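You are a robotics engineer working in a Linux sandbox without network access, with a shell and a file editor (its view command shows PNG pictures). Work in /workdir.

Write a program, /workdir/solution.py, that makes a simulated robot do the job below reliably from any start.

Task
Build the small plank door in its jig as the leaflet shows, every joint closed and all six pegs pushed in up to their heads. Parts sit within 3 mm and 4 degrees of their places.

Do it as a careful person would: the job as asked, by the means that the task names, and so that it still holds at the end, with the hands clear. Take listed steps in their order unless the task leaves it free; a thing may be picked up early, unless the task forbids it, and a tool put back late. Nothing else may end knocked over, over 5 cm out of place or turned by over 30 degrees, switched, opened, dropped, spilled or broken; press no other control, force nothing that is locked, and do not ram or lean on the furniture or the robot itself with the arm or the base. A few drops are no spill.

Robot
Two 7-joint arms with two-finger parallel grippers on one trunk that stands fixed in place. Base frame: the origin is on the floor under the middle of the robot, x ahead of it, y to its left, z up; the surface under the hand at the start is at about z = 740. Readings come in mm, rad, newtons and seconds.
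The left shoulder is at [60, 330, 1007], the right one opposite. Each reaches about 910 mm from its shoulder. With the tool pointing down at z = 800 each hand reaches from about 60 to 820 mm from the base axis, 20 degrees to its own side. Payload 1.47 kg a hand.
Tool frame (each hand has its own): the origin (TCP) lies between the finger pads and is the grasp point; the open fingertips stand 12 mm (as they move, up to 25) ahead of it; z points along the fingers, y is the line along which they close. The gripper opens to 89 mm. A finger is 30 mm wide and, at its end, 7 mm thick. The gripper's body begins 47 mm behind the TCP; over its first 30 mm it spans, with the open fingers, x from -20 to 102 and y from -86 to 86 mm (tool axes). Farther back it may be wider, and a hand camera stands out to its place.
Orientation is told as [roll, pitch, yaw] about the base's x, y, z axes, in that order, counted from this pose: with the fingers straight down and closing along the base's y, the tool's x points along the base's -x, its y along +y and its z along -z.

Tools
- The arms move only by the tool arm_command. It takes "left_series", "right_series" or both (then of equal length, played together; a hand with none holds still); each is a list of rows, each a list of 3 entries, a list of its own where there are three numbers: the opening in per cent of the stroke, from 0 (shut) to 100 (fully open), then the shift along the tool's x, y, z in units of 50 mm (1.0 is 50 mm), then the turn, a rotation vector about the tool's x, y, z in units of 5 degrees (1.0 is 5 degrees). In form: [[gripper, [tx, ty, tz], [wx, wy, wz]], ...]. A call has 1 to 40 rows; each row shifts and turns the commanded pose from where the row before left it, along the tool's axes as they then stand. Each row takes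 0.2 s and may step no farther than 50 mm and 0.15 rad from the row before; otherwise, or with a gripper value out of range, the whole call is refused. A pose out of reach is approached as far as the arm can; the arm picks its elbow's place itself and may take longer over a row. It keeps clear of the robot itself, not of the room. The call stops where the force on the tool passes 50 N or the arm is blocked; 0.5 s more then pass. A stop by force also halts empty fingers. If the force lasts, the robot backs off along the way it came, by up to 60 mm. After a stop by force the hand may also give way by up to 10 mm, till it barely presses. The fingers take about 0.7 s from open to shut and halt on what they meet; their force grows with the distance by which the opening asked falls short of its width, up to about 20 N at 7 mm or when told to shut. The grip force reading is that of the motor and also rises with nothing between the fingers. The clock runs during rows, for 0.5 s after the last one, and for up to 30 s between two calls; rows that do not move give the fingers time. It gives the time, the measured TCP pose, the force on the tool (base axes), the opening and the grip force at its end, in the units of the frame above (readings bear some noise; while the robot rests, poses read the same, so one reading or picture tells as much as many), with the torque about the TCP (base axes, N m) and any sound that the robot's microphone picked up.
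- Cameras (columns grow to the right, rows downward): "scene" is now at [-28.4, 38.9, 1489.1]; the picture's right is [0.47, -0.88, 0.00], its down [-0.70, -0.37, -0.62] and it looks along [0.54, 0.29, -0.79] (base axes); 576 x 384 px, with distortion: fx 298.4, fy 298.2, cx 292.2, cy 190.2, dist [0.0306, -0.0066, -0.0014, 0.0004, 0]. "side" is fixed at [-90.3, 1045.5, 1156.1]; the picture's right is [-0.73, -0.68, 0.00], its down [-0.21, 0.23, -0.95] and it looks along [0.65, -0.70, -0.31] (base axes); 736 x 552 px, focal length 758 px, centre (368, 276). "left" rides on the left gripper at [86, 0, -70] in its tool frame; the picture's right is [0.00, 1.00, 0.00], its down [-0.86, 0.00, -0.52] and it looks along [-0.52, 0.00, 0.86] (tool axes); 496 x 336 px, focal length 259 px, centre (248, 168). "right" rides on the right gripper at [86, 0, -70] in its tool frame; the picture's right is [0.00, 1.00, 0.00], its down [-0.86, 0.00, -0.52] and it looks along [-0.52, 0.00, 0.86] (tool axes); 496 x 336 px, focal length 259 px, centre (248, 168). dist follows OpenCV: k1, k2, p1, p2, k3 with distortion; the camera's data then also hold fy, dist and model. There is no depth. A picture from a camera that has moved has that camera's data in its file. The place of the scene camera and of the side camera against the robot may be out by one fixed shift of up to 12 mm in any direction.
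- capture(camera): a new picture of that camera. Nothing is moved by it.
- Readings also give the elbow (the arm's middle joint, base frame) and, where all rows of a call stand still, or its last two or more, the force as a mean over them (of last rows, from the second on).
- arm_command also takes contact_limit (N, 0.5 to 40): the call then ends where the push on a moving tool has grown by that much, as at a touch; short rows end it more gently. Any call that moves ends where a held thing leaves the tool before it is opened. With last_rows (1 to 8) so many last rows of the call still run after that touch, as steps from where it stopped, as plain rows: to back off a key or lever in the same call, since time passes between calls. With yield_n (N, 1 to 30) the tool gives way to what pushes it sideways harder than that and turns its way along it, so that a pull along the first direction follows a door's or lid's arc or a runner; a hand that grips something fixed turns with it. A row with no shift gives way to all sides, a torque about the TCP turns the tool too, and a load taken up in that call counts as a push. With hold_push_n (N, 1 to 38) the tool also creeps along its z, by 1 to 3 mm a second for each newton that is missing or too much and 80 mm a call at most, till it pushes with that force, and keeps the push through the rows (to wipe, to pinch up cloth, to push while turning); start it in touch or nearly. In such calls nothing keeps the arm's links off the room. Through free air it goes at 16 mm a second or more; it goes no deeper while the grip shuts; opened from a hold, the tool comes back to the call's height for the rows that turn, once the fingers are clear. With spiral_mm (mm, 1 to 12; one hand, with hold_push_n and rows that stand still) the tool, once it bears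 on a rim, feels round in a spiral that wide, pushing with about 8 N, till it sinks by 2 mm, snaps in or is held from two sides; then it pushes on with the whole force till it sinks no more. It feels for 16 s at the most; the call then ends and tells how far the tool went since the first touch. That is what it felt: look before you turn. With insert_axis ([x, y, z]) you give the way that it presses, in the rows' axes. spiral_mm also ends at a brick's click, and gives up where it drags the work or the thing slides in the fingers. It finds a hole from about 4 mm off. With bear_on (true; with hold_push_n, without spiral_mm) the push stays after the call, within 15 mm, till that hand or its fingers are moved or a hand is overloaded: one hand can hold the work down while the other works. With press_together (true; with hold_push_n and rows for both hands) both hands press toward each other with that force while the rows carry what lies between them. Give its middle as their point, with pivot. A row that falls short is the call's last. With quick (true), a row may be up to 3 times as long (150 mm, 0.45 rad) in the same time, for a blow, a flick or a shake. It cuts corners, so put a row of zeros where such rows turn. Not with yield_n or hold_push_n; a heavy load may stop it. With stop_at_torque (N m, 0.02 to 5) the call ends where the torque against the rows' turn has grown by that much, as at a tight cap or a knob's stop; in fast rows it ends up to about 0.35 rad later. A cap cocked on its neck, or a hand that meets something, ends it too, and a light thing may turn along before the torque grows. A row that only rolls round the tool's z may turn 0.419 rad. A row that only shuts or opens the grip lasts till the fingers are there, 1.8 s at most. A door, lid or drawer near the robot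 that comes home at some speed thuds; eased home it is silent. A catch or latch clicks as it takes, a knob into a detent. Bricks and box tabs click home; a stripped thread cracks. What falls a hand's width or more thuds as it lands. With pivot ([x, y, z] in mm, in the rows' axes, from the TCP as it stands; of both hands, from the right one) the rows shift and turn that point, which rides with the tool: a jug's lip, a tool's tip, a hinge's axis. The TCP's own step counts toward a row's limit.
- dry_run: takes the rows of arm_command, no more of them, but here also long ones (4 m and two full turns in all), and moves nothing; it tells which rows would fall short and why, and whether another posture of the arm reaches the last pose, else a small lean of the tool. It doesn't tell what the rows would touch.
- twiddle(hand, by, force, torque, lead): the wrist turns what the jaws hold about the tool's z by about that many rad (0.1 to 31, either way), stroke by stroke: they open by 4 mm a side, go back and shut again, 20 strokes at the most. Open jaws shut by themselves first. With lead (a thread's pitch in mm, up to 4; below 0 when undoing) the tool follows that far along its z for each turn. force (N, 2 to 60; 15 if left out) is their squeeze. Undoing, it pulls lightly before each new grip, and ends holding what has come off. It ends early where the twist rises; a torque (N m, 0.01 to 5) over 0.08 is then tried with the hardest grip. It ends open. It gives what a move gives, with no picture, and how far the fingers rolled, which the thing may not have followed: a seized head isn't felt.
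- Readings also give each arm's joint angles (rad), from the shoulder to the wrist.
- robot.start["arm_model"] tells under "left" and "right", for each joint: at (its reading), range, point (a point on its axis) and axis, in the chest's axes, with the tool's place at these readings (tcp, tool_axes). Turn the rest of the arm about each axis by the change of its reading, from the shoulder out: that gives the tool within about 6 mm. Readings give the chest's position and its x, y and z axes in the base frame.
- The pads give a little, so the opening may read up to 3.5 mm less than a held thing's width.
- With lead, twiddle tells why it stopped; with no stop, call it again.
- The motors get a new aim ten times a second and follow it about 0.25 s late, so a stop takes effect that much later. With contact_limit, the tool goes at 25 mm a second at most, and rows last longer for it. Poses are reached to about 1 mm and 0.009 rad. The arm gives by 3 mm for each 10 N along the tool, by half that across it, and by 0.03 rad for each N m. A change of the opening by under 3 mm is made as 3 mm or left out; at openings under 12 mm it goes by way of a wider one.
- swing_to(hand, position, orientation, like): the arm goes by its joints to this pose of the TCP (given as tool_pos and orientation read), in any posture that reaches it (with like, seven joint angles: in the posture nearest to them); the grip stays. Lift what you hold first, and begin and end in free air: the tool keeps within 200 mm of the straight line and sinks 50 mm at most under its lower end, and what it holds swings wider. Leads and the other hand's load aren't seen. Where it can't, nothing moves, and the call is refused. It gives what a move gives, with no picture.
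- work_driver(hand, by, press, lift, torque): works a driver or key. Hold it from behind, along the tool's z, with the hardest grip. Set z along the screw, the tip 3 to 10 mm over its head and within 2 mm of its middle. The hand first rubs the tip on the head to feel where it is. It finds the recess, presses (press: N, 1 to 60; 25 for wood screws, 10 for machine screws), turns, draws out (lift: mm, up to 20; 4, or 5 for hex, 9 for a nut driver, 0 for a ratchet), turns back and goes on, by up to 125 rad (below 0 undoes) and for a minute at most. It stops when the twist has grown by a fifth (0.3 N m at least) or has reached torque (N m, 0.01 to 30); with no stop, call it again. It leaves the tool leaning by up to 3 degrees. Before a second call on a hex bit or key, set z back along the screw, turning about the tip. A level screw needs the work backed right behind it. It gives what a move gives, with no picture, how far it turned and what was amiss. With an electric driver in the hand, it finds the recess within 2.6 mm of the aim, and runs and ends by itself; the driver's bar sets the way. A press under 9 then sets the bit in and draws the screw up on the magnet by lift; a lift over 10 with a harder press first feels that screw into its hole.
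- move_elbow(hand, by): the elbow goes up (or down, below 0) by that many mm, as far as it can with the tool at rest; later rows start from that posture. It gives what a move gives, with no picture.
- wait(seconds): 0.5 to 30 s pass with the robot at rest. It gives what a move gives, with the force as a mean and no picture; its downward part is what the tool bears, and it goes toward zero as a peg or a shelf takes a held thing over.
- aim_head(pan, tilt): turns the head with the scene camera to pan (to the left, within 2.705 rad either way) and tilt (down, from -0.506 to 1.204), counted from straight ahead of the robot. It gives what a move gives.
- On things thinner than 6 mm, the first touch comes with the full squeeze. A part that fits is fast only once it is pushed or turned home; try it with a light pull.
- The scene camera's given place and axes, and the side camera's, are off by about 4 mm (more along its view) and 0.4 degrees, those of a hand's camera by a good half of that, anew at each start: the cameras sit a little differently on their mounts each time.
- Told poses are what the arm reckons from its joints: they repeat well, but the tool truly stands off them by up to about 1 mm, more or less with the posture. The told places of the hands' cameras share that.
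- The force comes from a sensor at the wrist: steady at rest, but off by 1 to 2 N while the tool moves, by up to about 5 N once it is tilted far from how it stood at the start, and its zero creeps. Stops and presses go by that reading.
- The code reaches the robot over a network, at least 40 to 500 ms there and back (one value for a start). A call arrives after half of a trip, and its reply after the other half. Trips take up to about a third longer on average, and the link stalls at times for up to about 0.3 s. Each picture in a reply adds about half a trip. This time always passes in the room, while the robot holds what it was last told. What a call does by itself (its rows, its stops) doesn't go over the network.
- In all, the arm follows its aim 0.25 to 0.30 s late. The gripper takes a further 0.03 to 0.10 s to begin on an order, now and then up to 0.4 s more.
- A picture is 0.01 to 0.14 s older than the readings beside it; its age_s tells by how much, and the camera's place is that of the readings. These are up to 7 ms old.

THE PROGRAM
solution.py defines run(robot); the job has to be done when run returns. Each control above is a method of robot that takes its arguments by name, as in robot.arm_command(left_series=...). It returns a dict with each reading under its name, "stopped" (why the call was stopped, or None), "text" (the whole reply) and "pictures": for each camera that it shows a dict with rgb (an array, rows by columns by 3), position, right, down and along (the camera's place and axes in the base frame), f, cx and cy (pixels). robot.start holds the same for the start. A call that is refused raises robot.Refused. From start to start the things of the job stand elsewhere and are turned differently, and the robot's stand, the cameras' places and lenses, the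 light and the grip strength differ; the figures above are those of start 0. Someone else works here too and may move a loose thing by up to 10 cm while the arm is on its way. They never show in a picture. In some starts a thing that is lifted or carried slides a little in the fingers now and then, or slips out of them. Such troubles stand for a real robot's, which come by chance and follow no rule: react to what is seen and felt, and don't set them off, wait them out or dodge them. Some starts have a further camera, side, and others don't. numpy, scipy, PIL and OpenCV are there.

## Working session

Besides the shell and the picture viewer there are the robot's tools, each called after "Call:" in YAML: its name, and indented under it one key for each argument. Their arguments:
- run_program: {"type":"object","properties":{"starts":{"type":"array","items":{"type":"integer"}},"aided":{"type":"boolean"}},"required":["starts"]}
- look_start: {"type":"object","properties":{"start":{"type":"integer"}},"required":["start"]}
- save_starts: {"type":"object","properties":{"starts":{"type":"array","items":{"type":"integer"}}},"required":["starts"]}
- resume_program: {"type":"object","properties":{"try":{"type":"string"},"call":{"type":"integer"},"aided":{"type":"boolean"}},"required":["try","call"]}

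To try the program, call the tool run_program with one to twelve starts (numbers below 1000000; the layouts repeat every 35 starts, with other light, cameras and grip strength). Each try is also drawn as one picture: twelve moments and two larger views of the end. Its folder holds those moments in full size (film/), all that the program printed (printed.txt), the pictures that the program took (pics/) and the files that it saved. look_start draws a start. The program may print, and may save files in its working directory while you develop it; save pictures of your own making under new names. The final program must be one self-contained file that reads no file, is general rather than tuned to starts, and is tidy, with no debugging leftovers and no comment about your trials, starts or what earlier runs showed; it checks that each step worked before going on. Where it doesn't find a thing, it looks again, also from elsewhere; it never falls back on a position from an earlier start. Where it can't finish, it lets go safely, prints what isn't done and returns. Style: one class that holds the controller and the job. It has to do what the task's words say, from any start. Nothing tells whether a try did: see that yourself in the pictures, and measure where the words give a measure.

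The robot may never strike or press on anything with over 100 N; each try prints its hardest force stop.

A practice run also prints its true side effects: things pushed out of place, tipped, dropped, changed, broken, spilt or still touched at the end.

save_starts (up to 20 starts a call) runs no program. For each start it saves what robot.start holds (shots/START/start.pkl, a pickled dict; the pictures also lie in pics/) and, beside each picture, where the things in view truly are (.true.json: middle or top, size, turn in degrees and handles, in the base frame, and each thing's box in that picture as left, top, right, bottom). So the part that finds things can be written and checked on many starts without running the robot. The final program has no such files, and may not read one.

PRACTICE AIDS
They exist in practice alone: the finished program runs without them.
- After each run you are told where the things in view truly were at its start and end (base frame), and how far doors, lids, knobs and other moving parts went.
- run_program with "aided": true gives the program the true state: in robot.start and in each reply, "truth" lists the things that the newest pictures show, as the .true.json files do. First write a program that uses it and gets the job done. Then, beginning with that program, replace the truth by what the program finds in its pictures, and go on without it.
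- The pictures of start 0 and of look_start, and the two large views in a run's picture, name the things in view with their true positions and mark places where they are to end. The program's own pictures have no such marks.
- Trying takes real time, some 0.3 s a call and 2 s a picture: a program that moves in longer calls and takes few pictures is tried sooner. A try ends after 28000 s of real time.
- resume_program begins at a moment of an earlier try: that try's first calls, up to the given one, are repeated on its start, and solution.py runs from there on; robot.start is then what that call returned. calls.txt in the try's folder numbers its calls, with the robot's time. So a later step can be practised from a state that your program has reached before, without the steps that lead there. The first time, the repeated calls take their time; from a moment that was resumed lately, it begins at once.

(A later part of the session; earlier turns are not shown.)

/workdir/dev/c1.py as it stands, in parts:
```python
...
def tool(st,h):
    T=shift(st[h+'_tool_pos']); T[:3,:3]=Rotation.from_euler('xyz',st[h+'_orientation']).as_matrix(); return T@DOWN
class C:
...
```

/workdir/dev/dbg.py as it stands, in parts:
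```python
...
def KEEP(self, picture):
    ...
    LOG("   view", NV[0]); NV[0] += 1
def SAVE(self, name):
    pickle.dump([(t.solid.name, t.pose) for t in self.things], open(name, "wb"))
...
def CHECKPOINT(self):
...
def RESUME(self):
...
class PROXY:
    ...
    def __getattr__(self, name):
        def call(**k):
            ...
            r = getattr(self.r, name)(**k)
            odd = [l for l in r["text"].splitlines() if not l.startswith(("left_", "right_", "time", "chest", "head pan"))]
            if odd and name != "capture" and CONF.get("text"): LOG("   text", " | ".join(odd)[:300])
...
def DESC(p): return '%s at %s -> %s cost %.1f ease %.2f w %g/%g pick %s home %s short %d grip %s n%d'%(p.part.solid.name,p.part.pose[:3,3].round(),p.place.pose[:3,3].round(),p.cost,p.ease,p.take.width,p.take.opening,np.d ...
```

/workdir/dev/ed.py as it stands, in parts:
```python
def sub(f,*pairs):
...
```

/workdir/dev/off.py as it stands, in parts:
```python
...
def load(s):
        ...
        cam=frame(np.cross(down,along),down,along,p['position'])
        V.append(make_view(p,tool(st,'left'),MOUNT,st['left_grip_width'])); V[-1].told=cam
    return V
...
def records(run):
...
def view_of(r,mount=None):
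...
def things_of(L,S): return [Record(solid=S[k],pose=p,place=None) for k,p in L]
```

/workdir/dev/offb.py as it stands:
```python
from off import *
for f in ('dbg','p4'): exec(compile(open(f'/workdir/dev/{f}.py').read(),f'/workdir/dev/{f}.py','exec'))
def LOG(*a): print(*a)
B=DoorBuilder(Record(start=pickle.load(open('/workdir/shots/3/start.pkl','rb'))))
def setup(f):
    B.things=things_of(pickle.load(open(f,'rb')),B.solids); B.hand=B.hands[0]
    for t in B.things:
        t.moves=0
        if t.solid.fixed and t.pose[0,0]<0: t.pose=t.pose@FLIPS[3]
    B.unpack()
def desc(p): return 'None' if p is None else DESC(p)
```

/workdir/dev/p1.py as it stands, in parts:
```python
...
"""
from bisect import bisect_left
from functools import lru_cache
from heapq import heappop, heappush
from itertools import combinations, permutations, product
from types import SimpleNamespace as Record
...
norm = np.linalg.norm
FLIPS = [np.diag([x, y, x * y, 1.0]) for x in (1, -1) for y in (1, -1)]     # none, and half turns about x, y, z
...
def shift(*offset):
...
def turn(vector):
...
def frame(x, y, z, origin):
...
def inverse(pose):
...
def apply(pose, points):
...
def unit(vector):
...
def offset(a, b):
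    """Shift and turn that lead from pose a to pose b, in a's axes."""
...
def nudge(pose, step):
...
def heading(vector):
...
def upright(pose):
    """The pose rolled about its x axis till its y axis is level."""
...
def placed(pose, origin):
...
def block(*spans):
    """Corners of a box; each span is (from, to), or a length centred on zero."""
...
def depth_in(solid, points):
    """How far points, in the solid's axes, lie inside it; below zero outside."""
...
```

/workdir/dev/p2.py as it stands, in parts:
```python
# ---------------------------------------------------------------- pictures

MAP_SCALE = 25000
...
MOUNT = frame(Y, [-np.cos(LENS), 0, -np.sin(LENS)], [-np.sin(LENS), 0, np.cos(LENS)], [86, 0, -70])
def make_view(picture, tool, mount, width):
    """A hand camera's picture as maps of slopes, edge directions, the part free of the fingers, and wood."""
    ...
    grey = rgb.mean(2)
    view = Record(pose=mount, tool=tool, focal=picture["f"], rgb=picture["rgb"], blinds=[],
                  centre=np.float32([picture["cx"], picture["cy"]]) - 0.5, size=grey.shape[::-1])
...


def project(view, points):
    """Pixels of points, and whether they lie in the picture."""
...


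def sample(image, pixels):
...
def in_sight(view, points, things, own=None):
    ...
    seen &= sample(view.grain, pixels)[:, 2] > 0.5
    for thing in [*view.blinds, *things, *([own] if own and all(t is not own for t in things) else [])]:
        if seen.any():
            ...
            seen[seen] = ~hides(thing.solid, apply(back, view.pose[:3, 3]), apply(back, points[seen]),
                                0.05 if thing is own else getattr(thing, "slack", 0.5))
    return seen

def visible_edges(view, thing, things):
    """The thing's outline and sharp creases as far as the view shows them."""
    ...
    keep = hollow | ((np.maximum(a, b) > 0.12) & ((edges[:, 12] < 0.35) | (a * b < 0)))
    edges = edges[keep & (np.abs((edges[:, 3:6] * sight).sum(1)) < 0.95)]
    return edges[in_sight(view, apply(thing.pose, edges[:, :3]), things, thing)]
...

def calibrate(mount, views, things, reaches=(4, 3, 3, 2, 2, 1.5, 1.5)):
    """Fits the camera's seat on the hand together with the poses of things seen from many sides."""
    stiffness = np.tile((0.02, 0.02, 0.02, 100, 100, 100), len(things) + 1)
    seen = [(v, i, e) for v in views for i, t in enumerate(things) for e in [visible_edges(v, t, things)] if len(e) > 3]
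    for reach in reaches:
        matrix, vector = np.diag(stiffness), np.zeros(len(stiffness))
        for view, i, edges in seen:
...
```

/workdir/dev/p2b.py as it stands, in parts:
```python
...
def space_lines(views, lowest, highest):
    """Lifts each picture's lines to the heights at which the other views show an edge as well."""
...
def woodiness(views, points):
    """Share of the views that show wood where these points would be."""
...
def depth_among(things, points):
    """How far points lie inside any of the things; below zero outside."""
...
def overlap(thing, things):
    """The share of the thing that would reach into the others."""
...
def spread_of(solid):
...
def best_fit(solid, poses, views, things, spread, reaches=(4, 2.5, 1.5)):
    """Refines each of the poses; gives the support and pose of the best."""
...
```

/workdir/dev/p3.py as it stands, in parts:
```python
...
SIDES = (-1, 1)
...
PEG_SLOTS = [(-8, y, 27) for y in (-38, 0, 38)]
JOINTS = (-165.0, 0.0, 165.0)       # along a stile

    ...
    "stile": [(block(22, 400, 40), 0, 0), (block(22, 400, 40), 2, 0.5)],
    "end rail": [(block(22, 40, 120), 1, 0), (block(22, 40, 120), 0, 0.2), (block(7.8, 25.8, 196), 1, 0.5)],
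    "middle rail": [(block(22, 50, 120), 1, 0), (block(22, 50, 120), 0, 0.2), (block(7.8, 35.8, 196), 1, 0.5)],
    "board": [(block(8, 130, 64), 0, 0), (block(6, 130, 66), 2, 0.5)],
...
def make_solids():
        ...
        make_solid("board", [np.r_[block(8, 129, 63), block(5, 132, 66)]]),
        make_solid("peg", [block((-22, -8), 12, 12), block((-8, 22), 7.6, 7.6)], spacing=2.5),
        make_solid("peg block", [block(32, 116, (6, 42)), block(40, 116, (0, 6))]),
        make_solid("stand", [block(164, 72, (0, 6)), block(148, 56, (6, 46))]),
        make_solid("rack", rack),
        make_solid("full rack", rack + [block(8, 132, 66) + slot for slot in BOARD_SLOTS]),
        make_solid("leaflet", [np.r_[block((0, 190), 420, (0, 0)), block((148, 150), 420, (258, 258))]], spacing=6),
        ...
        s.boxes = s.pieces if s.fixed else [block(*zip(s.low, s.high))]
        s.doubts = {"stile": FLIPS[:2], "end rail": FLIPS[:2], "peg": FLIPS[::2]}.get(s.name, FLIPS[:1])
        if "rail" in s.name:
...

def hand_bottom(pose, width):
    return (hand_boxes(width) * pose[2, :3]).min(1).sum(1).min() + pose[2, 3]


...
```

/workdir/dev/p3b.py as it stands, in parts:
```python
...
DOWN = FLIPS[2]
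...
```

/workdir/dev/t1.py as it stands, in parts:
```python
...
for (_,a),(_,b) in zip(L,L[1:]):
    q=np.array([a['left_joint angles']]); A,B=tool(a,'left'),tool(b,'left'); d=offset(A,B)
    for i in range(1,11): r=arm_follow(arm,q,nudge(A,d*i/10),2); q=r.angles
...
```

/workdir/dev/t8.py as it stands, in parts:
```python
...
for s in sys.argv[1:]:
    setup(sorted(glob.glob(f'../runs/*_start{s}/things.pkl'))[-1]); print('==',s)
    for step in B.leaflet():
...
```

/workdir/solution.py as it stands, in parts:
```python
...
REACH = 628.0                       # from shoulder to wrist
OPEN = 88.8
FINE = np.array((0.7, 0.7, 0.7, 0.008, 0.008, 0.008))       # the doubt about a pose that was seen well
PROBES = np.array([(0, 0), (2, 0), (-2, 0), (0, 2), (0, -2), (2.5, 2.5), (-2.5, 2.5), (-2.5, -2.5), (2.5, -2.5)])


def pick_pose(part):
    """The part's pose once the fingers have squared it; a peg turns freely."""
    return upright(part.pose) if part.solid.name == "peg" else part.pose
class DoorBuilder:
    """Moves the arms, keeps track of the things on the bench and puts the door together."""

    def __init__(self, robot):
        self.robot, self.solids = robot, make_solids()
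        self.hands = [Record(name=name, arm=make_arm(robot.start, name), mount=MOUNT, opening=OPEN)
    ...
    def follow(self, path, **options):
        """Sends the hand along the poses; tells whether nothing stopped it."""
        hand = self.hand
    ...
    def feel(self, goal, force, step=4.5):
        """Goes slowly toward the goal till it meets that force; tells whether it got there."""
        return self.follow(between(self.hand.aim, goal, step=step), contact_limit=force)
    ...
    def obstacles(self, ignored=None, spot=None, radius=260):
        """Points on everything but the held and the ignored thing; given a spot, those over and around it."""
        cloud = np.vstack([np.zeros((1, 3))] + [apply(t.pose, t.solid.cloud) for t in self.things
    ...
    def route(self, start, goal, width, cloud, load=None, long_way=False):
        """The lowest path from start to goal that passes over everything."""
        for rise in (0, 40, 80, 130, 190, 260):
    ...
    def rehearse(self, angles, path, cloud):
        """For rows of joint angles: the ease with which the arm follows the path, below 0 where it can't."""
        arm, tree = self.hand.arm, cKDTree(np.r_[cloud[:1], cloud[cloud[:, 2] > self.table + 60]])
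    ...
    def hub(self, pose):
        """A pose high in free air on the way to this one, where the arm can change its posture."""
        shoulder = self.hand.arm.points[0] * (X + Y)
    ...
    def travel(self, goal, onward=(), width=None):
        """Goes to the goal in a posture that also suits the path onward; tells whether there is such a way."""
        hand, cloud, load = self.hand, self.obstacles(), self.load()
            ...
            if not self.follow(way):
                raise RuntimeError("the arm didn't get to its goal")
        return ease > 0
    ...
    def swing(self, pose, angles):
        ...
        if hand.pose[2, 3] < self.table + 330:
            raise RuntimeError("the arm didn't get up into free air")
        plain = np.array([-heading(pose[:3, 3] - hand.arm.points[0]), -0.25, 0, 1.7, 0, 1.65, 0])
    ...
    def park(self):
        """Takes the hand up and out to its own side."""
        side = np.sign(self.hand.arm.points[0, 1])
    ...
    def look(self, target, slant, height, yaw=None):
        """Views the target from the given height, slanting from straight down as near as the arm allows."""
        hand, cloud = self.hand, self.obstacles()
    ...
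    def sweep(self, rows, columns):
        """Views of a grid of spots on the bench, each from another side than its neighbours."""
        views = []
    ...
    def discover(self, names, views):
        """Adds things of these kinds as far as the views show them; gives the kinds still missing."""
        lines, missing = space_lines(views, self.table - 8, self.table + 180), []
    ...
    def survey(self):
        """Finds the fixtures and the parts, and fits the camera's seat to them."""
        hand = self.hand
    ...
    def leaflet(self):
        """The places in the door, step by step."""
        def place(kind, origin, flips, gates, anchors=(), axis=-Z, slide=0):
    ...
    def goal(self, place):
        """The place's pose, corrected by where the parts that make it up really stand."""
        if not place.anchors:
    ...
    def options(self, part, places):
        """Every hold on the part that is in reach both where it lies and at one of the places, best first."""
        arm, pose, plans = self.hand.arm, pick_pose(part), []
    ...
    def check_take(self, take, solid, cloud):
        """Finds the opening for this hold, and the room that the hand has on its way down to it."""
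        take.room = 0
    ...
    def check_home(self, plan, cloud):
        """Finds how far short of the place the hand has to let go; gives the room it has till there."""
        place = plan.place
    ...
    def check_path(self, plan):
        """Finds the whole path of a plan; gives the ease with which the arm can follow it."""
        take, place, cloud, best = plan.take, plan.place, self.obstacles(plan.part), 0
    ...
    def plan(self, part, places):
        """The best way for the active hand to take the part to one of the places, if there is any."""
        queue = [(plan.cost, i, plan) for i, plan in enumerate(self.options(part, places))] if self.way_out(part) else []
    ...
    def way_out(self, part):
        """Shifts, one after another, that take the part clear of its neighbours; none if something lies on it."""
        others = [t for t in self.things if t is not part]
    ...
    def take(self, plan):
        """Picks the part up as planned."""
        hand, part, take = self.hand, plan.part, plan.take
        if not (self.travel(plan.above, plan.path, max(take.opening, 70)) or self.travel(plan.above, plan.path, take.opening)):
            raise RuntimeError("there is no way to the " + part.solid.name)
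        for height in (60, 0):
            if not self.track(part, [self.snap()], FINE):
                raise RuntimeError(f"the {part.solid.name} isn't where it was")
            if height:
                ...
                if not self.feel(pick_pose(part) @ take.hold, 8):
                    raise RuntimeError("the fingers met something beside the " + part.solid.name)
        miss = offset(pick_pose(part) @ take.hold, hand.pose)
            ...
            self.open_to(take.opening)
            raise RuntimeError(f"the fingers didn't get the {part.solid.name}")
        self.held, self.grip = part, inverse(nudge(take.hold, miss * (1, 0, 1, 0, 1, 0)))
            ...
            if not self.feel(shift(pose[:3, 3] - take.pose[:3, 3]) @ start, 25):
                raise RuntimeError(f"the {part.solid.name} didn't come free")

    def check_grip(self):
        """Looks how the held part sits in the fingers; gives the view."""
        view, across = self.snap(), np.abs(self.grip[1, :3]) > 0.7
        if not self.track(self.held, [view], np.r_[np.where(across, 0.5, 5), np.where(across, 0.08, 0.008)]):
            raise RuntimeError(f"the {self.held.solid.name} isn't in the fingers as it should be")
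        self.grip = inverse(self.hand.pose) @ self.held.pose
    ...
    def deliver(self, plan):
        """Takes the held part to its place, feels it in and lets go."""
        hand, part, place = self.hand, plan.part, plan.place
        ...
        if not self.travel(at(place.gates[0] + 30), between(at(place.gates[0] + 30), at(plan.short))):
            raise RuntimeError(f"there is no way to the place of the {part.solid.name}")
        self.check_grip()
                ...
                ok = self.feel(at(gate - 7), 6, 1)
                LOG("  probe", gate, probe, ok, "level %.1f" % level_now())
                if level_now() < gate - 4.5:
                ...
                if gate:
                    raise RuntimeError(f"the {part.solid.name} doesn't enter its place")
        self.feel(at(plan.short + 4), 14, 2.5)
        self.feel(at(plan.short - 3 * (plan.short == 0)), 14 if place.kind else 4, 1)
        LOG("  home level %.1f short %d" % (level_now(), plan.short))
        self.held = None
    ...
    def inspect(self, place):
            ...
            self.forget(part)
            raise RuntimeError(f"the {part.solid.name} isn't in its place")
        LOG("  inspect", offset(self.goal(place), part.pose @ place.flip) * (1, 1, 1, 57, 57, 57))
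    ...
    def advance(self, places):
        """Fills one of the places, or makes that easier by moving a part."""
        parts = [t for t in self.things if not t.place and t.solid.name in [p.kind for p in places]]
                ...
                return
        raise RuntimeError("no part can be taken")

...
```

```bash
cd /workdir/dev; cp p4.py p4_old.py; python3 - <<'E'
from ed import *
sub('p1.py','from itertools import combinations, permutations, product','from itertools import combinations, islice, permutations, product',
 'from bisect import bisect_left\n','from bisect import bisect_left\nfrom contextlib import suppress\n')
sub('p3.py','spacing=2.5),','spacing=1.8),',
'''def hand_bottom(pose, width):
    return (hand_boxes(width) * pose[2, :3]).min(1).sum(1).min() + pose[2, 3]
''','''def hand_extent(pose, width, direction):
    """How far the hand reaches in a direction of the base frame."""
    return (hand_boxes(width) * (direction @ pose[:3, :3])).max(1).sum(1).max() + direction @ pose[:3, 3]
''','''s.doubts = {"stile": FLIPS[:2], "end rail": FLIPS[:2], "peg": FLIPS[::2]}.get(s.name, FLIPS[:1])''',
'''s.doubts = {"stile": FLIPS[:2], "end rail": FLIPS[:2], "peg": ROLLS}.get(s.name, FLIPS[:1])''',
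'''JOINTS = (-165.0''','''ROLLS = [turn(X * angle) for angle in (0, -0.5, 0.5)]
JOINTS = (-165.0''')
sub('p2.py','''def project(view, points):''','''def red_view(view):
    """The view with its maps drawn from the red tone that sets the pegs apart."""
    logs = np.log(cv2.GaussianBlur(view.rgb.astype(np.float32), (0, 0), 0.6) + 10)
    red = cv2.GaussianBlur(logs @ np.float32((1, -1.4, 0.4)), (0, 0), 1.0)
    red = np.clip((red - np.median(red) - 0.03) / 0.13, 0, 1)
    free = view.grain[..., 2] > 0
    slopes = cv2.merge([cv2.Sobel(red, cv2.CV_32F, dx, 1 - dx, scale=1 / 48) for dx in (1, 1, 0, 0)])
    grain = np.dstack([0 * red, 0 * red, free, np.clip(3 * red - 1, 0, 1) * free])
    maps = dict(slopes=slopes, level=np.ones_like(red), grain=grain)
    return Record(**{**vars(view), **{key: (m * MAP_SCALE).astype(np.int16) for key, m in maps.items()}})


def project(view, points):''',
'''    edges = edges[keep & (np.abs''','''    if thing.solid.name == "peg":
        keep = (a * b < 0) & ~hollow
    edges = edges[keep & (np.abs''',
'''rgb=picture["rgb"], blinds=[],''','''rgb=picture["rgb"],''',
'''[*view.blinds, *things, *([own]''','''[*things, *([own]''','''getattr(thing, "slack", 0.5))''','''0.5)''')
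s=open('p2b.py').read().rstrip('\n')
s+='''


def find_peg(solid, views, things, table):
    """The support and pose of the best place for one more peg, in views of the red tone."""
    spots = [np.empty((0, 3))]
    for view in views:
        _, _, stats, centres = cv2.connectedComponentsWithStats((view.grain[..., 3] > MAP_SCALE / 2).astype(np.uint8))
        centres = centres[1:][stats[1:, cv2.CC_STAT_AREA] > 25]
        rays = np.c_[(centres - view.centre) / view.focal, np.ones(len(centres))] @ view.pose[:3, :3].T
        drops = view.pose[2, 3] - table - np.arange(4, 250, 3)
        spots += [view.pose[:3, 3] + np.outer(drops, ray / -ray[2]) for ray in rays if ray[2] < -0.3]
    spots = np.vstack(spots)
    for names, least in ((("peg", "leaflet"), 10), ({t.solid.name for t in things}, 1)):
        spots = spots[depth_among([t for t in things if t.solid.name in names], spots) < -least]
    scores, starts = woodiness(views, spots) - 0.75 + 1e-4 * (table - spots[:, 2]), []
    scores[sum(project(view, spots)[1] * 1 for view in views) < 3] = 0
    turns = [turn(Z * a) @ turn(Y * b) for a, b in product(np.arange(12) * np.pi / 6, (0, 0.6, -0.6))]
    while len(starts) < 100 and (scores > 0).any():
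        spot = spots[scores.argmax()]
        starts += [shift(spot) @ spin @ shift(3, 0, 0) for spin in (*turns, turn(-Y * np.pi / 2))]
        scores[norm(spots - spot, axis=1) < 30] = 0
    return best_fit(solid, starts, views, things, np.array((6, 6, 6, 0.2, 0.2, 0.4)), (7, 4, 2.5, 1.5))


def groove_contrast(rail, views, things):
    """How much plainer the views show a groove where the end rail's pose has it than on its other side."""
    others, contrasts = [t for t in things if t is not rail], []
    for side in SIDES:
        points, values = apply(rail.pose, block((-8, -2, 2, 8), [20.3 * side], np.linspace(-50, 50, 11))), [0.12] * 3
        for view in views:
            if unit(view.pose[:3, 3] - points.mean(0)) @ rail.pose[:3, 1] * side > 0.3:
                shade = np.log(sample(view.rgb, project(view, points)[0]).sum(1) * MAP_SCALE + 30).reshape(4, -1)
                dips = np.array([(0.625, -1, 0, 0.375), (0.375, 0, -1, 0.625)]) @ shade
                values.extend(dips.max(0)[in_sight(view, points, others).reshape(4, -1).all(0)])
        contrasts.append(np.mean(values))
    LOG("  groove", np.array(contrasts))
    return contrasts[1] - contrasts[0]

'''
open('p2b.py','w').write(s)
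E
cat > p4.py <<'E'
# ---------------------------------------------------------------- the job

TABLE = 740.0
WALL = 370.0                        # how far the hand may go past the jig
REACH = 628.0                       # from shoulder to wrist
OPEN = 88.8
FINE = np.array((0.7, 0.7, 0.7, 0.008, 0.008, 0.008))       # the doubt about a pose that was seen well
IN_HOLE = np.array((4, 0.5, 0.3, 0.4, 0.004, 0.004))        # and about a peg in a hole
PROBES = np.array([(0, 0), (2, 0), (-2, 0), (0, 2.5), (0, -2.5), (2.5, 3), (-2.5, -3), (-2.5, 3), (2.5, -3),
                   (4.5, 0), (-4.5, 0), (0, 6), (0, -6)])


def pick_pose(part):
    """The part's pose once the fingers have squared it; a peg turns freely."""
    return upright(part.pose) if part.solid.name == "peg" else part.pose


def make_place(pose, flips, gates=(), kind=None, anchors=(), axis=-Z, slide=0, force=4, price=0):
    """Where a part can go: it enters along the axis and has to find an opening at each gate's distance."""
    return Record(pose=pose, flips=flips, gates=gates, depth=max(gates, default=0), kind=kind, anchors=anchors,
                  axis=axis, slide=slide, force=force, price=price, part=None, flip=None)


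class DoorBuilder:
    """Moves the arms, keeps track of the things on the bench and puts the door together.

    A step that doesn't work raises RuntimeError; the hand is then emptied and the step begun anew.
    """

    def __init__(self, robot):
        self.robot, self.solids, self.random = robot, make_solids(), np.random.default_rng(0)
        self.hands = [Record(name=name, arm=make_arm(robot.start, name), mount=MOUNT, opening=OPEN)
                      for name in ("left", "right")]
        self.hand, self.held, self.grip, self.errand = self.hands[1], None, None, None
        self.things, self.lost, self.steps, self.table, self.jig = [], [], [], TABLE, None
        self.read(robot.start)
        for hand in self.hands:
            hand.aim = hand.pose

    # ------------------------------------------------------------ moving

    def read(self, reply):
        for hand in self.hands:
            hand.pose = shift(reply[hand.name + "_tool_pos"])
            hand.pose[:3, :3] = Rotation.from_euler("xyz", reply[hand.name + "_orientation"]).as_matrix()
            hand.pose = hand.pose @ DOWN
            hand.angles, hand.width = np.array(reply[hand.name + "_joint angles"]), reply[hand.name + "_grip_width"]
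            FORCE(hand, reply)
        if self.held:
            self.held.pose = self.hand.pose @ self.grip
            if self.hand.width < 3:
                part, self.held, self.hand.aim = self.held, None, self.hand.pose
                self.forget(part)
                raise RuntimeError(f"the {part.solid.name} slipped out")

    def follow(self, path, **options):
        """Sends the hand along the poses; tells whether nothing stopped it."""
        hand = self.hand
        for first in range(0, len(path), 38):
            poses = [hand.aim, *path[first:first + 38]]
            steps = [offset(a, b) for a, b in zip(poses, poses[1:])] + [np.zeros(6)] * (first + 38 >= len(path))
            rows = [[min(100 * hand.opening / OPEN, 100), list(s[:3] / 50), list(np.degrees(s[3:]) / 5)] for s in steps]
            reply = self.robot.arm_command(**{hand.name + "_series": rows}, **options)
            self.read(reply)
            hand.aim = poses[-1]
            miss = offset(hand.pose, hand.aim)
            LOG("   move", hand.aim[:3, 3], "miss", miss * (1, 1, 1, 57, 57, 57), "F", hand.force, hand.torque, hand.width, options or "", reply["stopped"] or "")
            if reply["stopped"] or norm(miss[:3]) > 6 or norm(miss[3:]) > 0.06:
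                hand.aim = hand.pose
                return False
        return True

    def feel(self, goal, force, step=4.5):
        """Goes slowly toward the goal till it meets that force; tells whether it got there."""
        return self.follow(between(self.hand.aim, goal, step=step), contact_limit=force)

    def open_to(self, width):
        self.hand.opening = width
        self.follow([self.hand.aim] * 2)

    def load(self):
        return self.held and (self.held.solid, self.grip)

    def obstacles(self, ignored=None, spot=None, radius=260):
        """Points on everything but the held and the ignored thing; given a spot, those over and around it."""
        cloud = np.vstack([np.zeros((1, 3))] + [apply(t.pose, t.solid.cloud) for t in self.things
                                                if t is not ignored and t is not self.held])
        if spot is not None:
            height = cloud[:, 2] - spot[2]
            cloud = cloud[(norm((cloud - spot)[:, :2], axis=1) < radius + height) & (height > -130)]
        return cloud

    def clearance(self, pose, width, cloud, load=None, most=30):
        """Room between the hand, with its load of solid and grip, and the table, the wall or the points."""
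        floor, wall = (self.table, self.jig.pose[0, 3] + WALL) if self.jig else (self.table + 265, np.inf)
        room = min(-hand_extent(pose, width, -Z) - floor, wall - hand_extent(pose, width, X),
                   hand_room(pose, width, cloud, most))
        if load:
            solid, grip = load
            room = min(room, -depth_in(solid, apply(inverse(pose @ grip), cloud)).max(),
                       apply(pose @ grip, solid.cloud)[:, 2].min() - floor)
        return room

    def lifted(self, pose, rise):
        """The pose raised, and drawn toward the shoulder as far as the arm's reach demands."""
        pose = shift(Z * rise) @ pose
        inward = unit((self.hand.arm.points[0] - pose[:3, 3]) * (X + Y))
        for _ in range(int(rise) // 20):
            pose = shift(inward * 10 * (stretch(self.hand.arm, pose) > REACH - 15)) @ pose
        return pose

    def route(self, start, goal, width, cloud, load=None, long_way=False):
        """The lowest path from start to goal that passes over everything."""
        for rise in (0, 40, 80, 130, 190, 260):
            corners = [self.lifted(pose, max(start[2, 3], goal[2, 3]) + rise - pose[2, 3]) for pose in (start, goal)]
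            across = between(*corners, long_way)
            if all(self.clearance(pose, width, cloud, load) > 22 for pose in across):
                up, down = between(start, corners[0]), between(corners[1], goal)
                if all(self.clearance(pose, width, cloud, load) > 5 for pose in up[1:] + down):
                    return up + up[-1:] + across + across[-1:] + down
        return None

    def rehearse(self, angles, path, cloud):
        """For rows of joint angles: the ease with which the arm follows the path, below 0 where it can't."""
        arm, tree = self.hand.arm, cKDTree(np.r_[cloud[:1], cloud[cloud[:, 2] > self.table + 60]])
        ease, alive = np.ones(len(angles)), np.arange(len(angles))
        for pose in path:
            state = arm_follow(arm, angles, pose, 3)
            elbow, wrist = state.points[:, 3], state.points[:, 5]
            forearm = wrist + (elbow - wrist) * np.linspace(0, 0.8, 5)[:, None, None]
            ease[alive] = np.min([
                ease[alive], (2 - state.miss) / 1.5, (2.95 - state.angles[:, 3]) / 0.3,
                (np.minimum(state.angles - arm.limits[0], arm.limits[1] - state.angles).min(1) - 0.06) / 0.35,
                (np.linalg.svd(state.jacobian, compute_uv=False)[:, -1] - 0.04) / 0.1,
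                (norm(elbow[:, :2], axis=1) - 225) / 40, (elbow[:, 2] - self.table - 150) / 80,
                (tree.query(forearm, distance_upper_bound=100)[0].min(0) - 68) / 25,
                (wrist[:, 2] - self.table - 98) / 25], axis=0)
            angles, alive = state.angles[ease[alive] > 0], alive[ease[alive] > 0]
            if not len(alive):
                break
        return ease

    def hub(self, pose):
        """A pose high in free air on the way to this one, where the arm can change its posture."""
        shoulder = self.hand.arm.points[0] * (X + Y)
        outward = unit(pose[:3, 3] * (X + Y) - shoulder + 60 * X)
        height = self.table + 390 + (0.6 * self.held.solid.high.max() if self.held else 0)
        return placed(pose, shoulder + 400 * outward + 200 * pose[:3, 2] * (X + Y) + Z * height)

    def postures(self, goal, onward, width, cloud, load=None):
        """The way from the goal's hub, and the ease and joint angles there for following it and going on."""
        hub, arm = self.hub(goal), self.hand.arm
        way = self.route(hub, goal, width, cloud, load)
        if way is None:
            return None, []
        ahead = -heading(hub[:3, 3] - arm.points[0])
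        seeds = [(ahead + 0.9 * swivel, 0.2 + 0.4 * abs(swivel), -swivel, 1.8, twist, 1.0, roll)
                 for swivel in np.linspace(-1.6, 1.6, 9) for twist in (-1.6, 0, 1.6) for roll in (-1.6, 1.6)]
        angles = wrap(arm_follow(arm, np.array(seeds), hub, 20).angles)
        ease = self.rehearse(angles, [hub, *way, *onward], cloud)
        order = np.argsort(0.03 * norm(angles - self.hand.angles, axis=1) - ease)
        return way, [(ease[i], angles[i]) for i in order if ease[i] > 0]

    def travel(self, goal, onward=(), width=None):
        """Goes to the goal in a posture that also suits the path onward; tells whether there is such a way."""
        hand, cloud, load = self.hand, self.obstacles(), self.load()
        width = hand.width if load or width is None else width
        enough, ease, way = 0.01 if load else 0.7 if onward else 0.3, -1, None
        for long_way in (False, True):
            if ease < enough:
                path = self.route(hand.aim, goal, max(width, hand.width), cloud, load, long_way)
                if path and (trial := self.rehearse(hand.angles[None], [*path, *onward], cloud)[0]) > ease:
                    ease, way = trial, path
        if ease < enough:
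            path, postures = self.postures(goal, onward, width, cloud, load)
            if better := [angles for trial, angles in postures if trial > ease + 0.1 or ease <= 0]:
                ease, way = any(self.swing(self.hub(goal), angles) for angles in better[:9:3]), path
        if ease > 0:
            hand.opening = hand.opening if load else width
            if not self.follow(way):
                raise RuntimeError("the arm didn't get to its goal")
        return ease > 0

    def swing(self, pose, angles, splits=2):
        """Changes the arm's posture high above the bench, in smaller steps if need be."""
        hand, hub = self.hand, self.hub(self.hand.aim)
        if norm(offset(hand.aim, hub)) > 5:
            way = self.route(hand.aim, hub, hand.width, self.obstacles(), self.load())
            self.follow(way or between(hand.aim, shift(0, 0, 60) @ hand.aim))
        if hand.pose[2, 3] < hub[2, 3] - 70:
            raise RuntimeError("the arm didn't get up into free air")
        try:
            orientation = Rotation.from_matrix((pose @ DOWN)[:3, :3]).as_euler("xyz")
            self.read(self.robot.swing_to(hand=hand.name, position=list(pose[:3, 3]),
                                          orientation=list(orientation), like=list(angles)))
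        except self.robot.Refused:
            LOG("   REFUSED", hand.angles, angles)
            middle = (hand.angles + angles)[None] / 2
            stop = self.hub(placed(arm_frames(hand.arm, middle)[0][0], (hub[:3, 3] + pose[:3, 3]) / 2))
            middle = arm_follow(hand.arm, middle, stop, 10).angles[0]
            return splits > 0 and self.swing(stop, middle, splits - 1) and self.swing(pose, angles, splits - 1)
        LOG("   swing", angles, hand.angles)
        hand.aim = pose if norm(offset(hand.pose, pose)) < 3 else hand.pose
        return np.abs(hand.angles - angles).max() < 0.5 and norm(offset(hand.pose, pose) * (1, 1, 1, 300, 300, 300)) < 9

    def rise(self):
        """Lifts the hand till it is clear of everything, even if it opens."""
        hand, cloud = self.hand, self.obstacles()
        width = hand.width if self.held else OPEN
        for height in range(0, 300, 15):
            goal = shift(Z * height) @ hand.aim
            if min(self.clearance(goal, w, cloud, self.load()) for w in np.linspace(hand.width, width, 3)) > 12:
                break
        if height:
            self.feel(goal, 15)

    def park(self):
        """Takes the hand up and out to its own side."""
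        side = np.sign(self.hand.arm.points[0, 1])
        if not self.travel(tool_pose([280, 520 * side, self.table + 370], Z * 0.9 * side)):
            raise RuntimeError("the arm found no way to its rest")

    def switch_to(self, hand):
        if hand is not self.hand:
            self.park()
            self.hand = hand

    # ------------------------------------------------------------ looking

    def snap(self):
        hand = self.hand
        picture = self.robot.capture(camera=hand.name)["pictures"][hand.name]
        KEEP(self, picture)
        return make_view(picture, hand.pose, hand.mount, hand.width)

    def look(self, target, slant, height, yaw=None):
        """Views the target from the given height, slanting from straight down as near as the arm allows."""
        hand, cloud = self.hand, self.obstacles()
        sight = unit(hand.mount[:3, :3] @ (0, -0.18, 1))
        outward = unit((target - hand.arm.points[0]) * (X + Y))
        yaw = tool_angles(hand.aim)[2] if yaw is None else yaw
        choices = product(np.arange(-0.8, 1.7, 0.1), np.linspace(-3, 3, 13), (1, 1.4))
        attempts = 12
        for extra, spin, scale in sorted(choices, key=lambda c: abs(c[0]) + 0.12 * abs(c[1]) + c[2]):
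            direction = unit(np.array([*slant, -1]) + extra * outward)
            pose = tool_pose((0, 0, 0), Z * (yaw + spin))
            pose = turn(lean(pose[:3, :3] @ sight, direction)) @ pose
            pose = shift(target + scale * height * direction / direction[2] - (pose @ hand.mount)[:3, 3]) @ pose
            if attempts and 230 < stretch(hand.arm, pose) < REACH - 20 and pose[2, 2] < -0.5 and pose[0, 3] > 190 and (
                    self.clearance(pose, OPEN, cloud) > 25):
                attempts -= 1
                if self.travel(pose, width=OPEN):
                    return [self.snap()]
        return []

    def sweep(self, rows, columns):
        """Views of a grid of spots on the bench, each from another side than its neighbours."""
        views = []
        for i, x in enumerate(rows):
            for j, y in enumerate(columns[::(-1) ** i]):
                slant = (0.1 * i + 0.22 * (-1) ** j, 0.25 * (-1) ** i)
                views += self.look(np.array([x, y, self.table]), slant, 410, (-0.9, -1.8, -3.1, -3.6)[i % 4])
        return views

    def circle(self, spot, height):
        """Views of a spot on the bench and of what lies around it, from all sides."""
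        ring = [turn(Z * angle)[:2, 0] for angle in (np.arange(7) + self.random.random()) * 0.9]
        return [view for r in ring for view in self.look(np.r_[spot[:2] + 40 * r, self.table], -0.3 * r, height)]

    def discover(self, names, views, hints=()):
        """Adds things of these kinds as far as the views show them; gives the kinds still missing."""
        lines, missing = space_lines(views, self.table - 8, self.table + 180), []
        for name in names:
            solid, shown = self.solids[name], self.as_seen(name, views)
            if name == "peg":
                fit = find_peg(solid, shown, self.things, self.table)
            elif name == "leaflet" and self.things:
                behind = (lines - self.things[0].pose[:3, 3] > (60, -300, -99)).all((1, 2))
                fit = find(solid, lines[behind], shown, self.things, self.table)
            else:
                fit = find(solid, lines, shown, self.things, self.table)
            score, pose = max(fit, best_fit(solid, hints, shown, self.things, 3 * FINE), key=lambda f: f[0])
            LOG("  find", name, "%.2f %.2f" % (fit[0], score), None if pose is None else pose[:3, 3])
            if score > (0.25 if solid.fixed else 0.5):
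                self.add(name, pose @ FLIPS[3] if solid.fixed and pose[0, 0] < 0 else pose)
            else:
                missing.append(name)
        return missing

    @staticmethod
    def as_seen(name, views):
        return [red_view(view) for view in views] if name == "peg" else views

    def add(self, name, pose):
        self.things.append(Record(solid=self.solids[name], pose=pose, place=None, tries=0))

    def all_of(self, name):
        return [t for t in self.things if t.solid.name == name]

    def loose(self):
        return [t for t in self.things if not t.solid.fixed and not t.place]

    def survey(self):
        """Finds the fixtures and the parts, and fits the camera's seat to them."""
        hand, views, fixtures = self.hand, [], ["jig", "stand", "peg block", "peg block"]
        for x, y in ((0, 0), (-70, -90)):
            views += self.sweep(x + np.arange(370, 900, 160), y + np.arange(-60, 800, 210))
            for names in (fixtures, [*fixtures, "full rack", "leaflet", *FRAME]):
                self.things = []
                missing = self.discover(names, views)
                hand.mount = calibrate(hand.mount, views, [t for t in self.things if t.solid.wooden])
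            LOG("missing", missing, "mount", offset(MOUNT, hand.mount) * (1, 1, 1, 1e3, 1e3, 1e3))
            if set(missing) <= set(FRAME):
                break
        if set(missing) & {"jig", "peg block", "full rack"}:
            raise RuntimeError("not found: " + ", ".join(missing))
        SAVE(self, "things.pkl")
        self.unpack()
        self.lost = [Record(name=name, pose=self.jig.pose, searches=1) for name in missing]

    def unpack(self):
        """Takes the jig as the base of the door, and notes the boards in their rack and the pegs in their blocks."""
        self.jig = self.all_of("jig")[0]
        self.jig.pose = shift(self.jig.pose[:3, 3]) @ turn(Z * heading(self.jig.pose[:, 0]))
        self.table, self.steps = self.jig.pose[2, 3], self.leaflet()
        for rack in self.all_of("full rack"):
            rack.solid = self.solids["rack"]
            for slot in BOARD_SLOTS:
                self.add("board", rack.pose @ shift(slot))
        for holder, slot in product(self.all_of("peg block"), PEG_SLOTS):
            self.add("peg", holder.pose @ shift(slot))

    def track(self, thing, views, spread, doubts=FLIPS[:1], least=20):
        """Brings the thing's pose up to date; tells whether it is there, if the views show enough of that place."""
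        others, views = [t for t in self.things if t is not thing], self.as_seen(thing.solid.name, views)
        seen = sum(len(visible_edges(view, thing, others)) for view in views)
        if seen < least:
            LOG("  track", thing.solid.name, "unseen", seen)
            return True
        enough = 0.5 * seen / (seen + 10)
        fits = [best_fit(thing.solid, [thing.pose @ d], views, others, spread, (6, 4, 2.5, 1.5)) for d in doubts]
        if max(f[0] for f in fits) < 1.2 * enough:
            starts = [nudge(thing.pose, step) for step in self.random.normal(size=(24, 6)) * spread]
            score, pose = best_fit(thing.solid, starts, views, others, spread, (12, 8, 4, 2.5, 1.5))
            fits.append((score - 0.04, pose))
        score, pose = max(fits, key=lambda f: f[0])
        LOG("  track" if score > enough else "  FAILTRACK", thing.solid.name, seen, np.array([f[0] for f in fits]), pose[:3, 3], offset(thing.pose, pose) * (1, 1, 1, 57, 57, 57))
        if score > enough:
            thing.pose = pose
        return score > enough

    def forget(self, thing):
        self.things = [t for t in self.things if t is not thing]
        self.lost.append(Record(name=thing.solid.name, pose=thing.pose, searches=0))

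    def check_groove(self, part, views):
        if part.solid.name == "end rail" and groove_contrast(part, views, self.things) < 0:
            LOG("  groove flipped")
            part.pose = part.pose @ FLIPS[1]
            self.track(part, views, 3 * FINE)

    def examine(self, part):
        """Looks closely at a loose part from both of its sides, and at its neighbours."""
        size, spot, length = part.solid.high.max(), part.pose[:3, 3], part.pose[:3, np.argmax(part.solid.high)]
        side = unit(np.cross(Z, length) + 0.05 * part.pose[:3, 1])[:2] * (0.85 if "rail" in part.solid.name else 0.5)
        ahead = 0.45 * length[:2] * (part.solid.name == "peg")
        views = [view for s in SIDES for view in self.look(spot, ahead + s * side, 130 + 0.7 * size)]
        for thing in self.loose():
            if norm(apply(thing.pose, thing.solid.cloud) - spot, axis=1).min() < 20 + 1.2 * size:
                spread = IN_HOLE if thing.solid.name == "peg" and overlap(thing, self.things) > 0.3 else spread_of(thing.solid)
                if not self.track(thing, views, spread, thing.solid.doubts, 20 if thing is part else 180):
                    self.forget(thing)
        if not any(t is part for t in self.things):
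            raise RuntimeError(f"the {part.solid.name} isn't where it was")
        self.check_groove(part, views)

    def search(self, places):
        """Looks for what is lost, near where it was and all over the bench; again if the places wait for it."""
        waiting = {place.kind for place in places} - {t.solid.name for t in self.loose()}
        for entry in list(self.lost):
            hints = [entry.pose] + [self.goal(p) @ flip for p in places if p.kind == entry.name for flip in p.flips]
            for _ in range(2 if entry.name in waiting | {"stile"} else 2 - entry.searches):
                x, y = self.jig.pose[:2, 3] + self.random.uniform(-30, 30, 2)
                if entry.searches % 2:
                    views = self.sweep(x + np.arange(-200, 200, 130), y + np.arange(-340, 600, 180))
                else:
                    views = self.circle(entry.pose[:3, 3], 280 + 0.5 * self.solids[entry.name].high.max())
                entry.searches += 1
                if not self.discover([entry.name], views, hints):
                    self.lost = [other for other in self.lost if other is not entry]
                    break

    # ------------------------------------------------------------ planning

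    def leaflet(self):
        """The places in the door, step by step."""
        def place(kind, origin, flips, gates, anchors=(), axis=-Z, force=12, **more):
            return make_place(self.jig.pose @ shift(origin), [FLIPS[f] for f in flips], gates, kind, anchors,
                              self.jig.pose[:3, :3] @ axis, force=force, **more)

        lower = place("stile", (0, 0, 50), (0, 3), (24,))
        rails = [place("end rail" if y else "middle rail", (0, y, 130), flips, (39,), [(lower, (0, y, 20))])
                 for y, flips in zip(JOINTS, ((0, 2), (0, 1, 2, 3), (1, 3)))]
        boards = [[place("board", (0, 85 * s, z), (0, 1, 2, 3), (262 - z, 223 - z),
                         [(rails[1], (0, 20 * s, 60)), (rails[1 + s], (0, -15 * s, 60))], slide=min(195 - z, 80))
                   for s in SIDES] for z in (96, 162)]
        upper = place("stile", (0, 0, 210), (1, 2), (39,), [(rail, (0, 0, 99)) for rail in rails])
        pegs = [place("peg", (-3, y, z + up), (0,), (30,), [(stile, (-11, y, up))], X, force, price=price)
                for stile, z, up, force, price in ((lower, 50, -3, 12, 0), (upper, 210, 3, 7, 5)) for y in JOINTS]
        return [[lower], rails, *boards, [upper], pegs]

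    def goal(self, place):
        """The place's pose, corrected by where the parts that make it up really stand."""
        anchors = [(other, point) for other, point in place.anchors if other.part]
        if not anchors:
            return place.pose
        wanted = np.array([apply(other.pose, point) for other, point in anchors])
        errors = np.array([apply(other.part.pose @ other.flip, point) for other, point in anchors]) - wanted
        arms = wanted - wanted.mean(0)
        twist = np.cross(arms, errors)[:, 2].sum() / (np.square(arms).sum() + 1)
        return shift(errors.mean(0)) @ place.pose @ turn(Z * twist)

    def misfit(self, part, place):
        """How far the part's corners stand beside the place and short of it, and which way round it is."""
        corners, goal, fits = block(*zip(part.solid.low, part.solid.high)), self.goal(place), []
        for flip in place.flips:
            errors = apply(goal @ flip, corners) - apply(pick_pose(part), corners)
            fits.append((norm(np.cross(errors, place.axis), axis=1).max(), (errors @ place.axis).max(), flip))
        return min(fits, key=lambda fit: fit[0])

    def options(self, part, places):
        """Every hold on the part that is in reach both where it lies and at one of the places, best first."""
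        arm, pose, families, rows = self.hand.arm, pick_pose(part), [], [np.empty((0, 3))]
        ends = [(place, flip, self.goal(place) @ flip) for place in places for flip in place.flips]
        for grip in part.solid.grips:
            holds = np.tile(grip.tool, (len(grip.origins), 1, 1))
            holds[:, :3, 3] = grip.origins
            picks = pose @ holds
            if not len(picks) or picks[0, 2, 2] > -0.2:
                continue
            heights = picks[:, 2, 3] - picks[0, 2, 3] - hand_extent(picks[0], grip.width, -Z) - self.table
            usable, takes = (heights > 1.5) & (stretch(arm, picks) < REACH), {}
            for place, flip, goal in ends:
                homes = goal @ holds
                if homes[0, 2, 2] > 0.05 or homes[0, :3, 2] @ place.axis < -0.05:
                    continue
                cameras, length = homes @ MOUNT, np.abs(place.axis @ goal[:3, :3]) @ part.solid.high
                sights = unit(goal[:3, 3] + place.axis * length - cameras[:, :3, 3])
                blindness = np.maximum(0.85 - sights @ cameras[0, :3, 2], 0) + abs(np.arccos(sights @ place.axis) - 0.5)
                costs = (grip.faults + picks[0, 2, 2] + homes[0, 2, 2] + place.price + 2 * blindness * bool(place.anchors)
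                         + self.random.uniform(0, max(part.tries - 1, 0)))
                index = np.flatnonzero(usable & (stretch(arm, homes) < REACH))
                rows.append(np.c_[costs[index], np.full(len(index), len(families)), index])
                families.append(Record(place=place, flip=flip, goal=goal, holds=holds, takes=takes, width=grip.width, tries=0))
        rows = np.vstack(rows)
        for cost, f, i in rows[rows[:, 0].argsort()]:
            family = families[int(f)]
            hold = family.holds[int(i)]
            take = family.takes.setdefault(i, Record(pose=pose @ hold, hold=hold, width=family.width, room=None))
            if family.tries < 1 and take.room != 0:
                yield Record(part=part, take=take, place=family.place, flip=family.flip, home=family.goal @ hold,
                             cost=cost, family=family, short=None, ease=None)

    def check_take(self, take, solid, cloud):
        """Finds the opening for this hold, and the room that the hand has on its way down to it."""
        take.room = 0
        if hand_room(take.hold, take.width + 5, solid.cloud, 3) > 2:
            own = apply(take.pose @ inverse(take.hold), solid.cloud)
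            for gap in (7, 3.5):
                room = self.clearance(take.pose, take.width + 2 * gap, cloud, most=gap)
                if room > max(take.room + 0.5, 0.8) and all(
                        hand_room(shift(0, 0, up) @ take.pose, take.width + 2 * gap, points, 1) > 0.8
                        for up in (12, 28, 50) for points in (own, cloud)):
                    take.room, take.opening = room, take.width + 2 * gap
                if take.room > 3:
                    break

    def check_home(self, plan, cloud):
        """Finds how far short of the place the hand has to let go; gives the room it has till there."""
        place = plan.place

        def room(level):
            return self.clearance(shift(-level * place.axis) @ plan.home, plan.take.opening, cloud, most=5)

        levels = np.arange(0, place.slide + 1, 4)
        plan.short = levels[bisect_left(levels[:-1], 4, key=room)]
        if room(plan.short) < (4 if place.slide else 1):
            return 0
        return min(room(level) for level in np.arange(plan.short, place.depth + 30, 25))

    def check_path(self, plan):
        """Finds the whole path of a plan; gives the ease with which the arm can follow it."""
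        take, place, cloud, best = plan.take, plan.place, self.obstacles(plan.part), 0
        plan.above = shift(0, 0, 60) @ take.pose
        plan.out = [shift(step) @ take.pose for step in self.way_out(plan.part)]
        before, load = shift(-place.axis * (place.depth + 30)) @ plan.home, (plan.part.solid, inverse(take.hold))
        for long_way in (False, True):
            if best < 0.5 and (carry := self.route(plan.out[1], before, take.width, cloud, load, long_way)):
                path = [*between(plan.above, take.pose), *between(take.pose, plan.out[0]), *between(*plan.out), *carry,
                        *between(before, shift(-place.axis * plan.short) @ plan.home)]
                for ease, _ in self.postures(plan.above, path, take.opening, cloud)[1][:1]:
                    if ease * (1 - 0.3 * long_way) > best:
                        best, plan.path = ease * (1 - 0.3 * long_way), path
        return best

    def plan(self, part, places):
        """The best way for the active hand to take the part to one of the places, if there is any."""
        options = self.options(part, places if self.way_out(part) else [])
        near_part = self.obstacles(part, part.pose[:3, 3], 200 + part.solid.high.max())
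        near_place = {id(place): self.obstacles(part, place.pose[:3, 3], 300) for place in places}
        queue, effort = [(plan.cost, id(plan), plan) for plan in islice(options, 1)], 0
        while queue:
            plan = heappop(queue)[2]
            if plan.ease:
                return plan
            if effort > 60:
                continue
            if plan.short is None:
                for fresh in islice(options, 1):
                    heappush(queue, (fresh.cost, id(fresh), fresh))
                if plan.take.room is None:
                    self.check_take(plan.take, part.solid, near_part)
                room = plan.take.room and self.check_home(plan, near_place[id(plan.place)])
                extra = room >= 1 and 3 / min(room, 4) + 3 / min(plan.take.room, 4) - 1.49 + plan.short / 30
                effort += 0.002
            elif plan.family.tries < 1:
                plan.ease = self.check_path(plan)
                plan.family.tries += 1 if plan.ease else 0.5
                extra = plan.ease and 0.01 + 2 * (1 - plan.ease) ** 3
                effort += 1
            else:
                continue
            if extra:
                plan.cost += extra
                heappush(queue, (plan.cost - 0.3 - 0.3 * bool(plan.ease), id(plan), plan))
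        return None

    def way_out(self, part):
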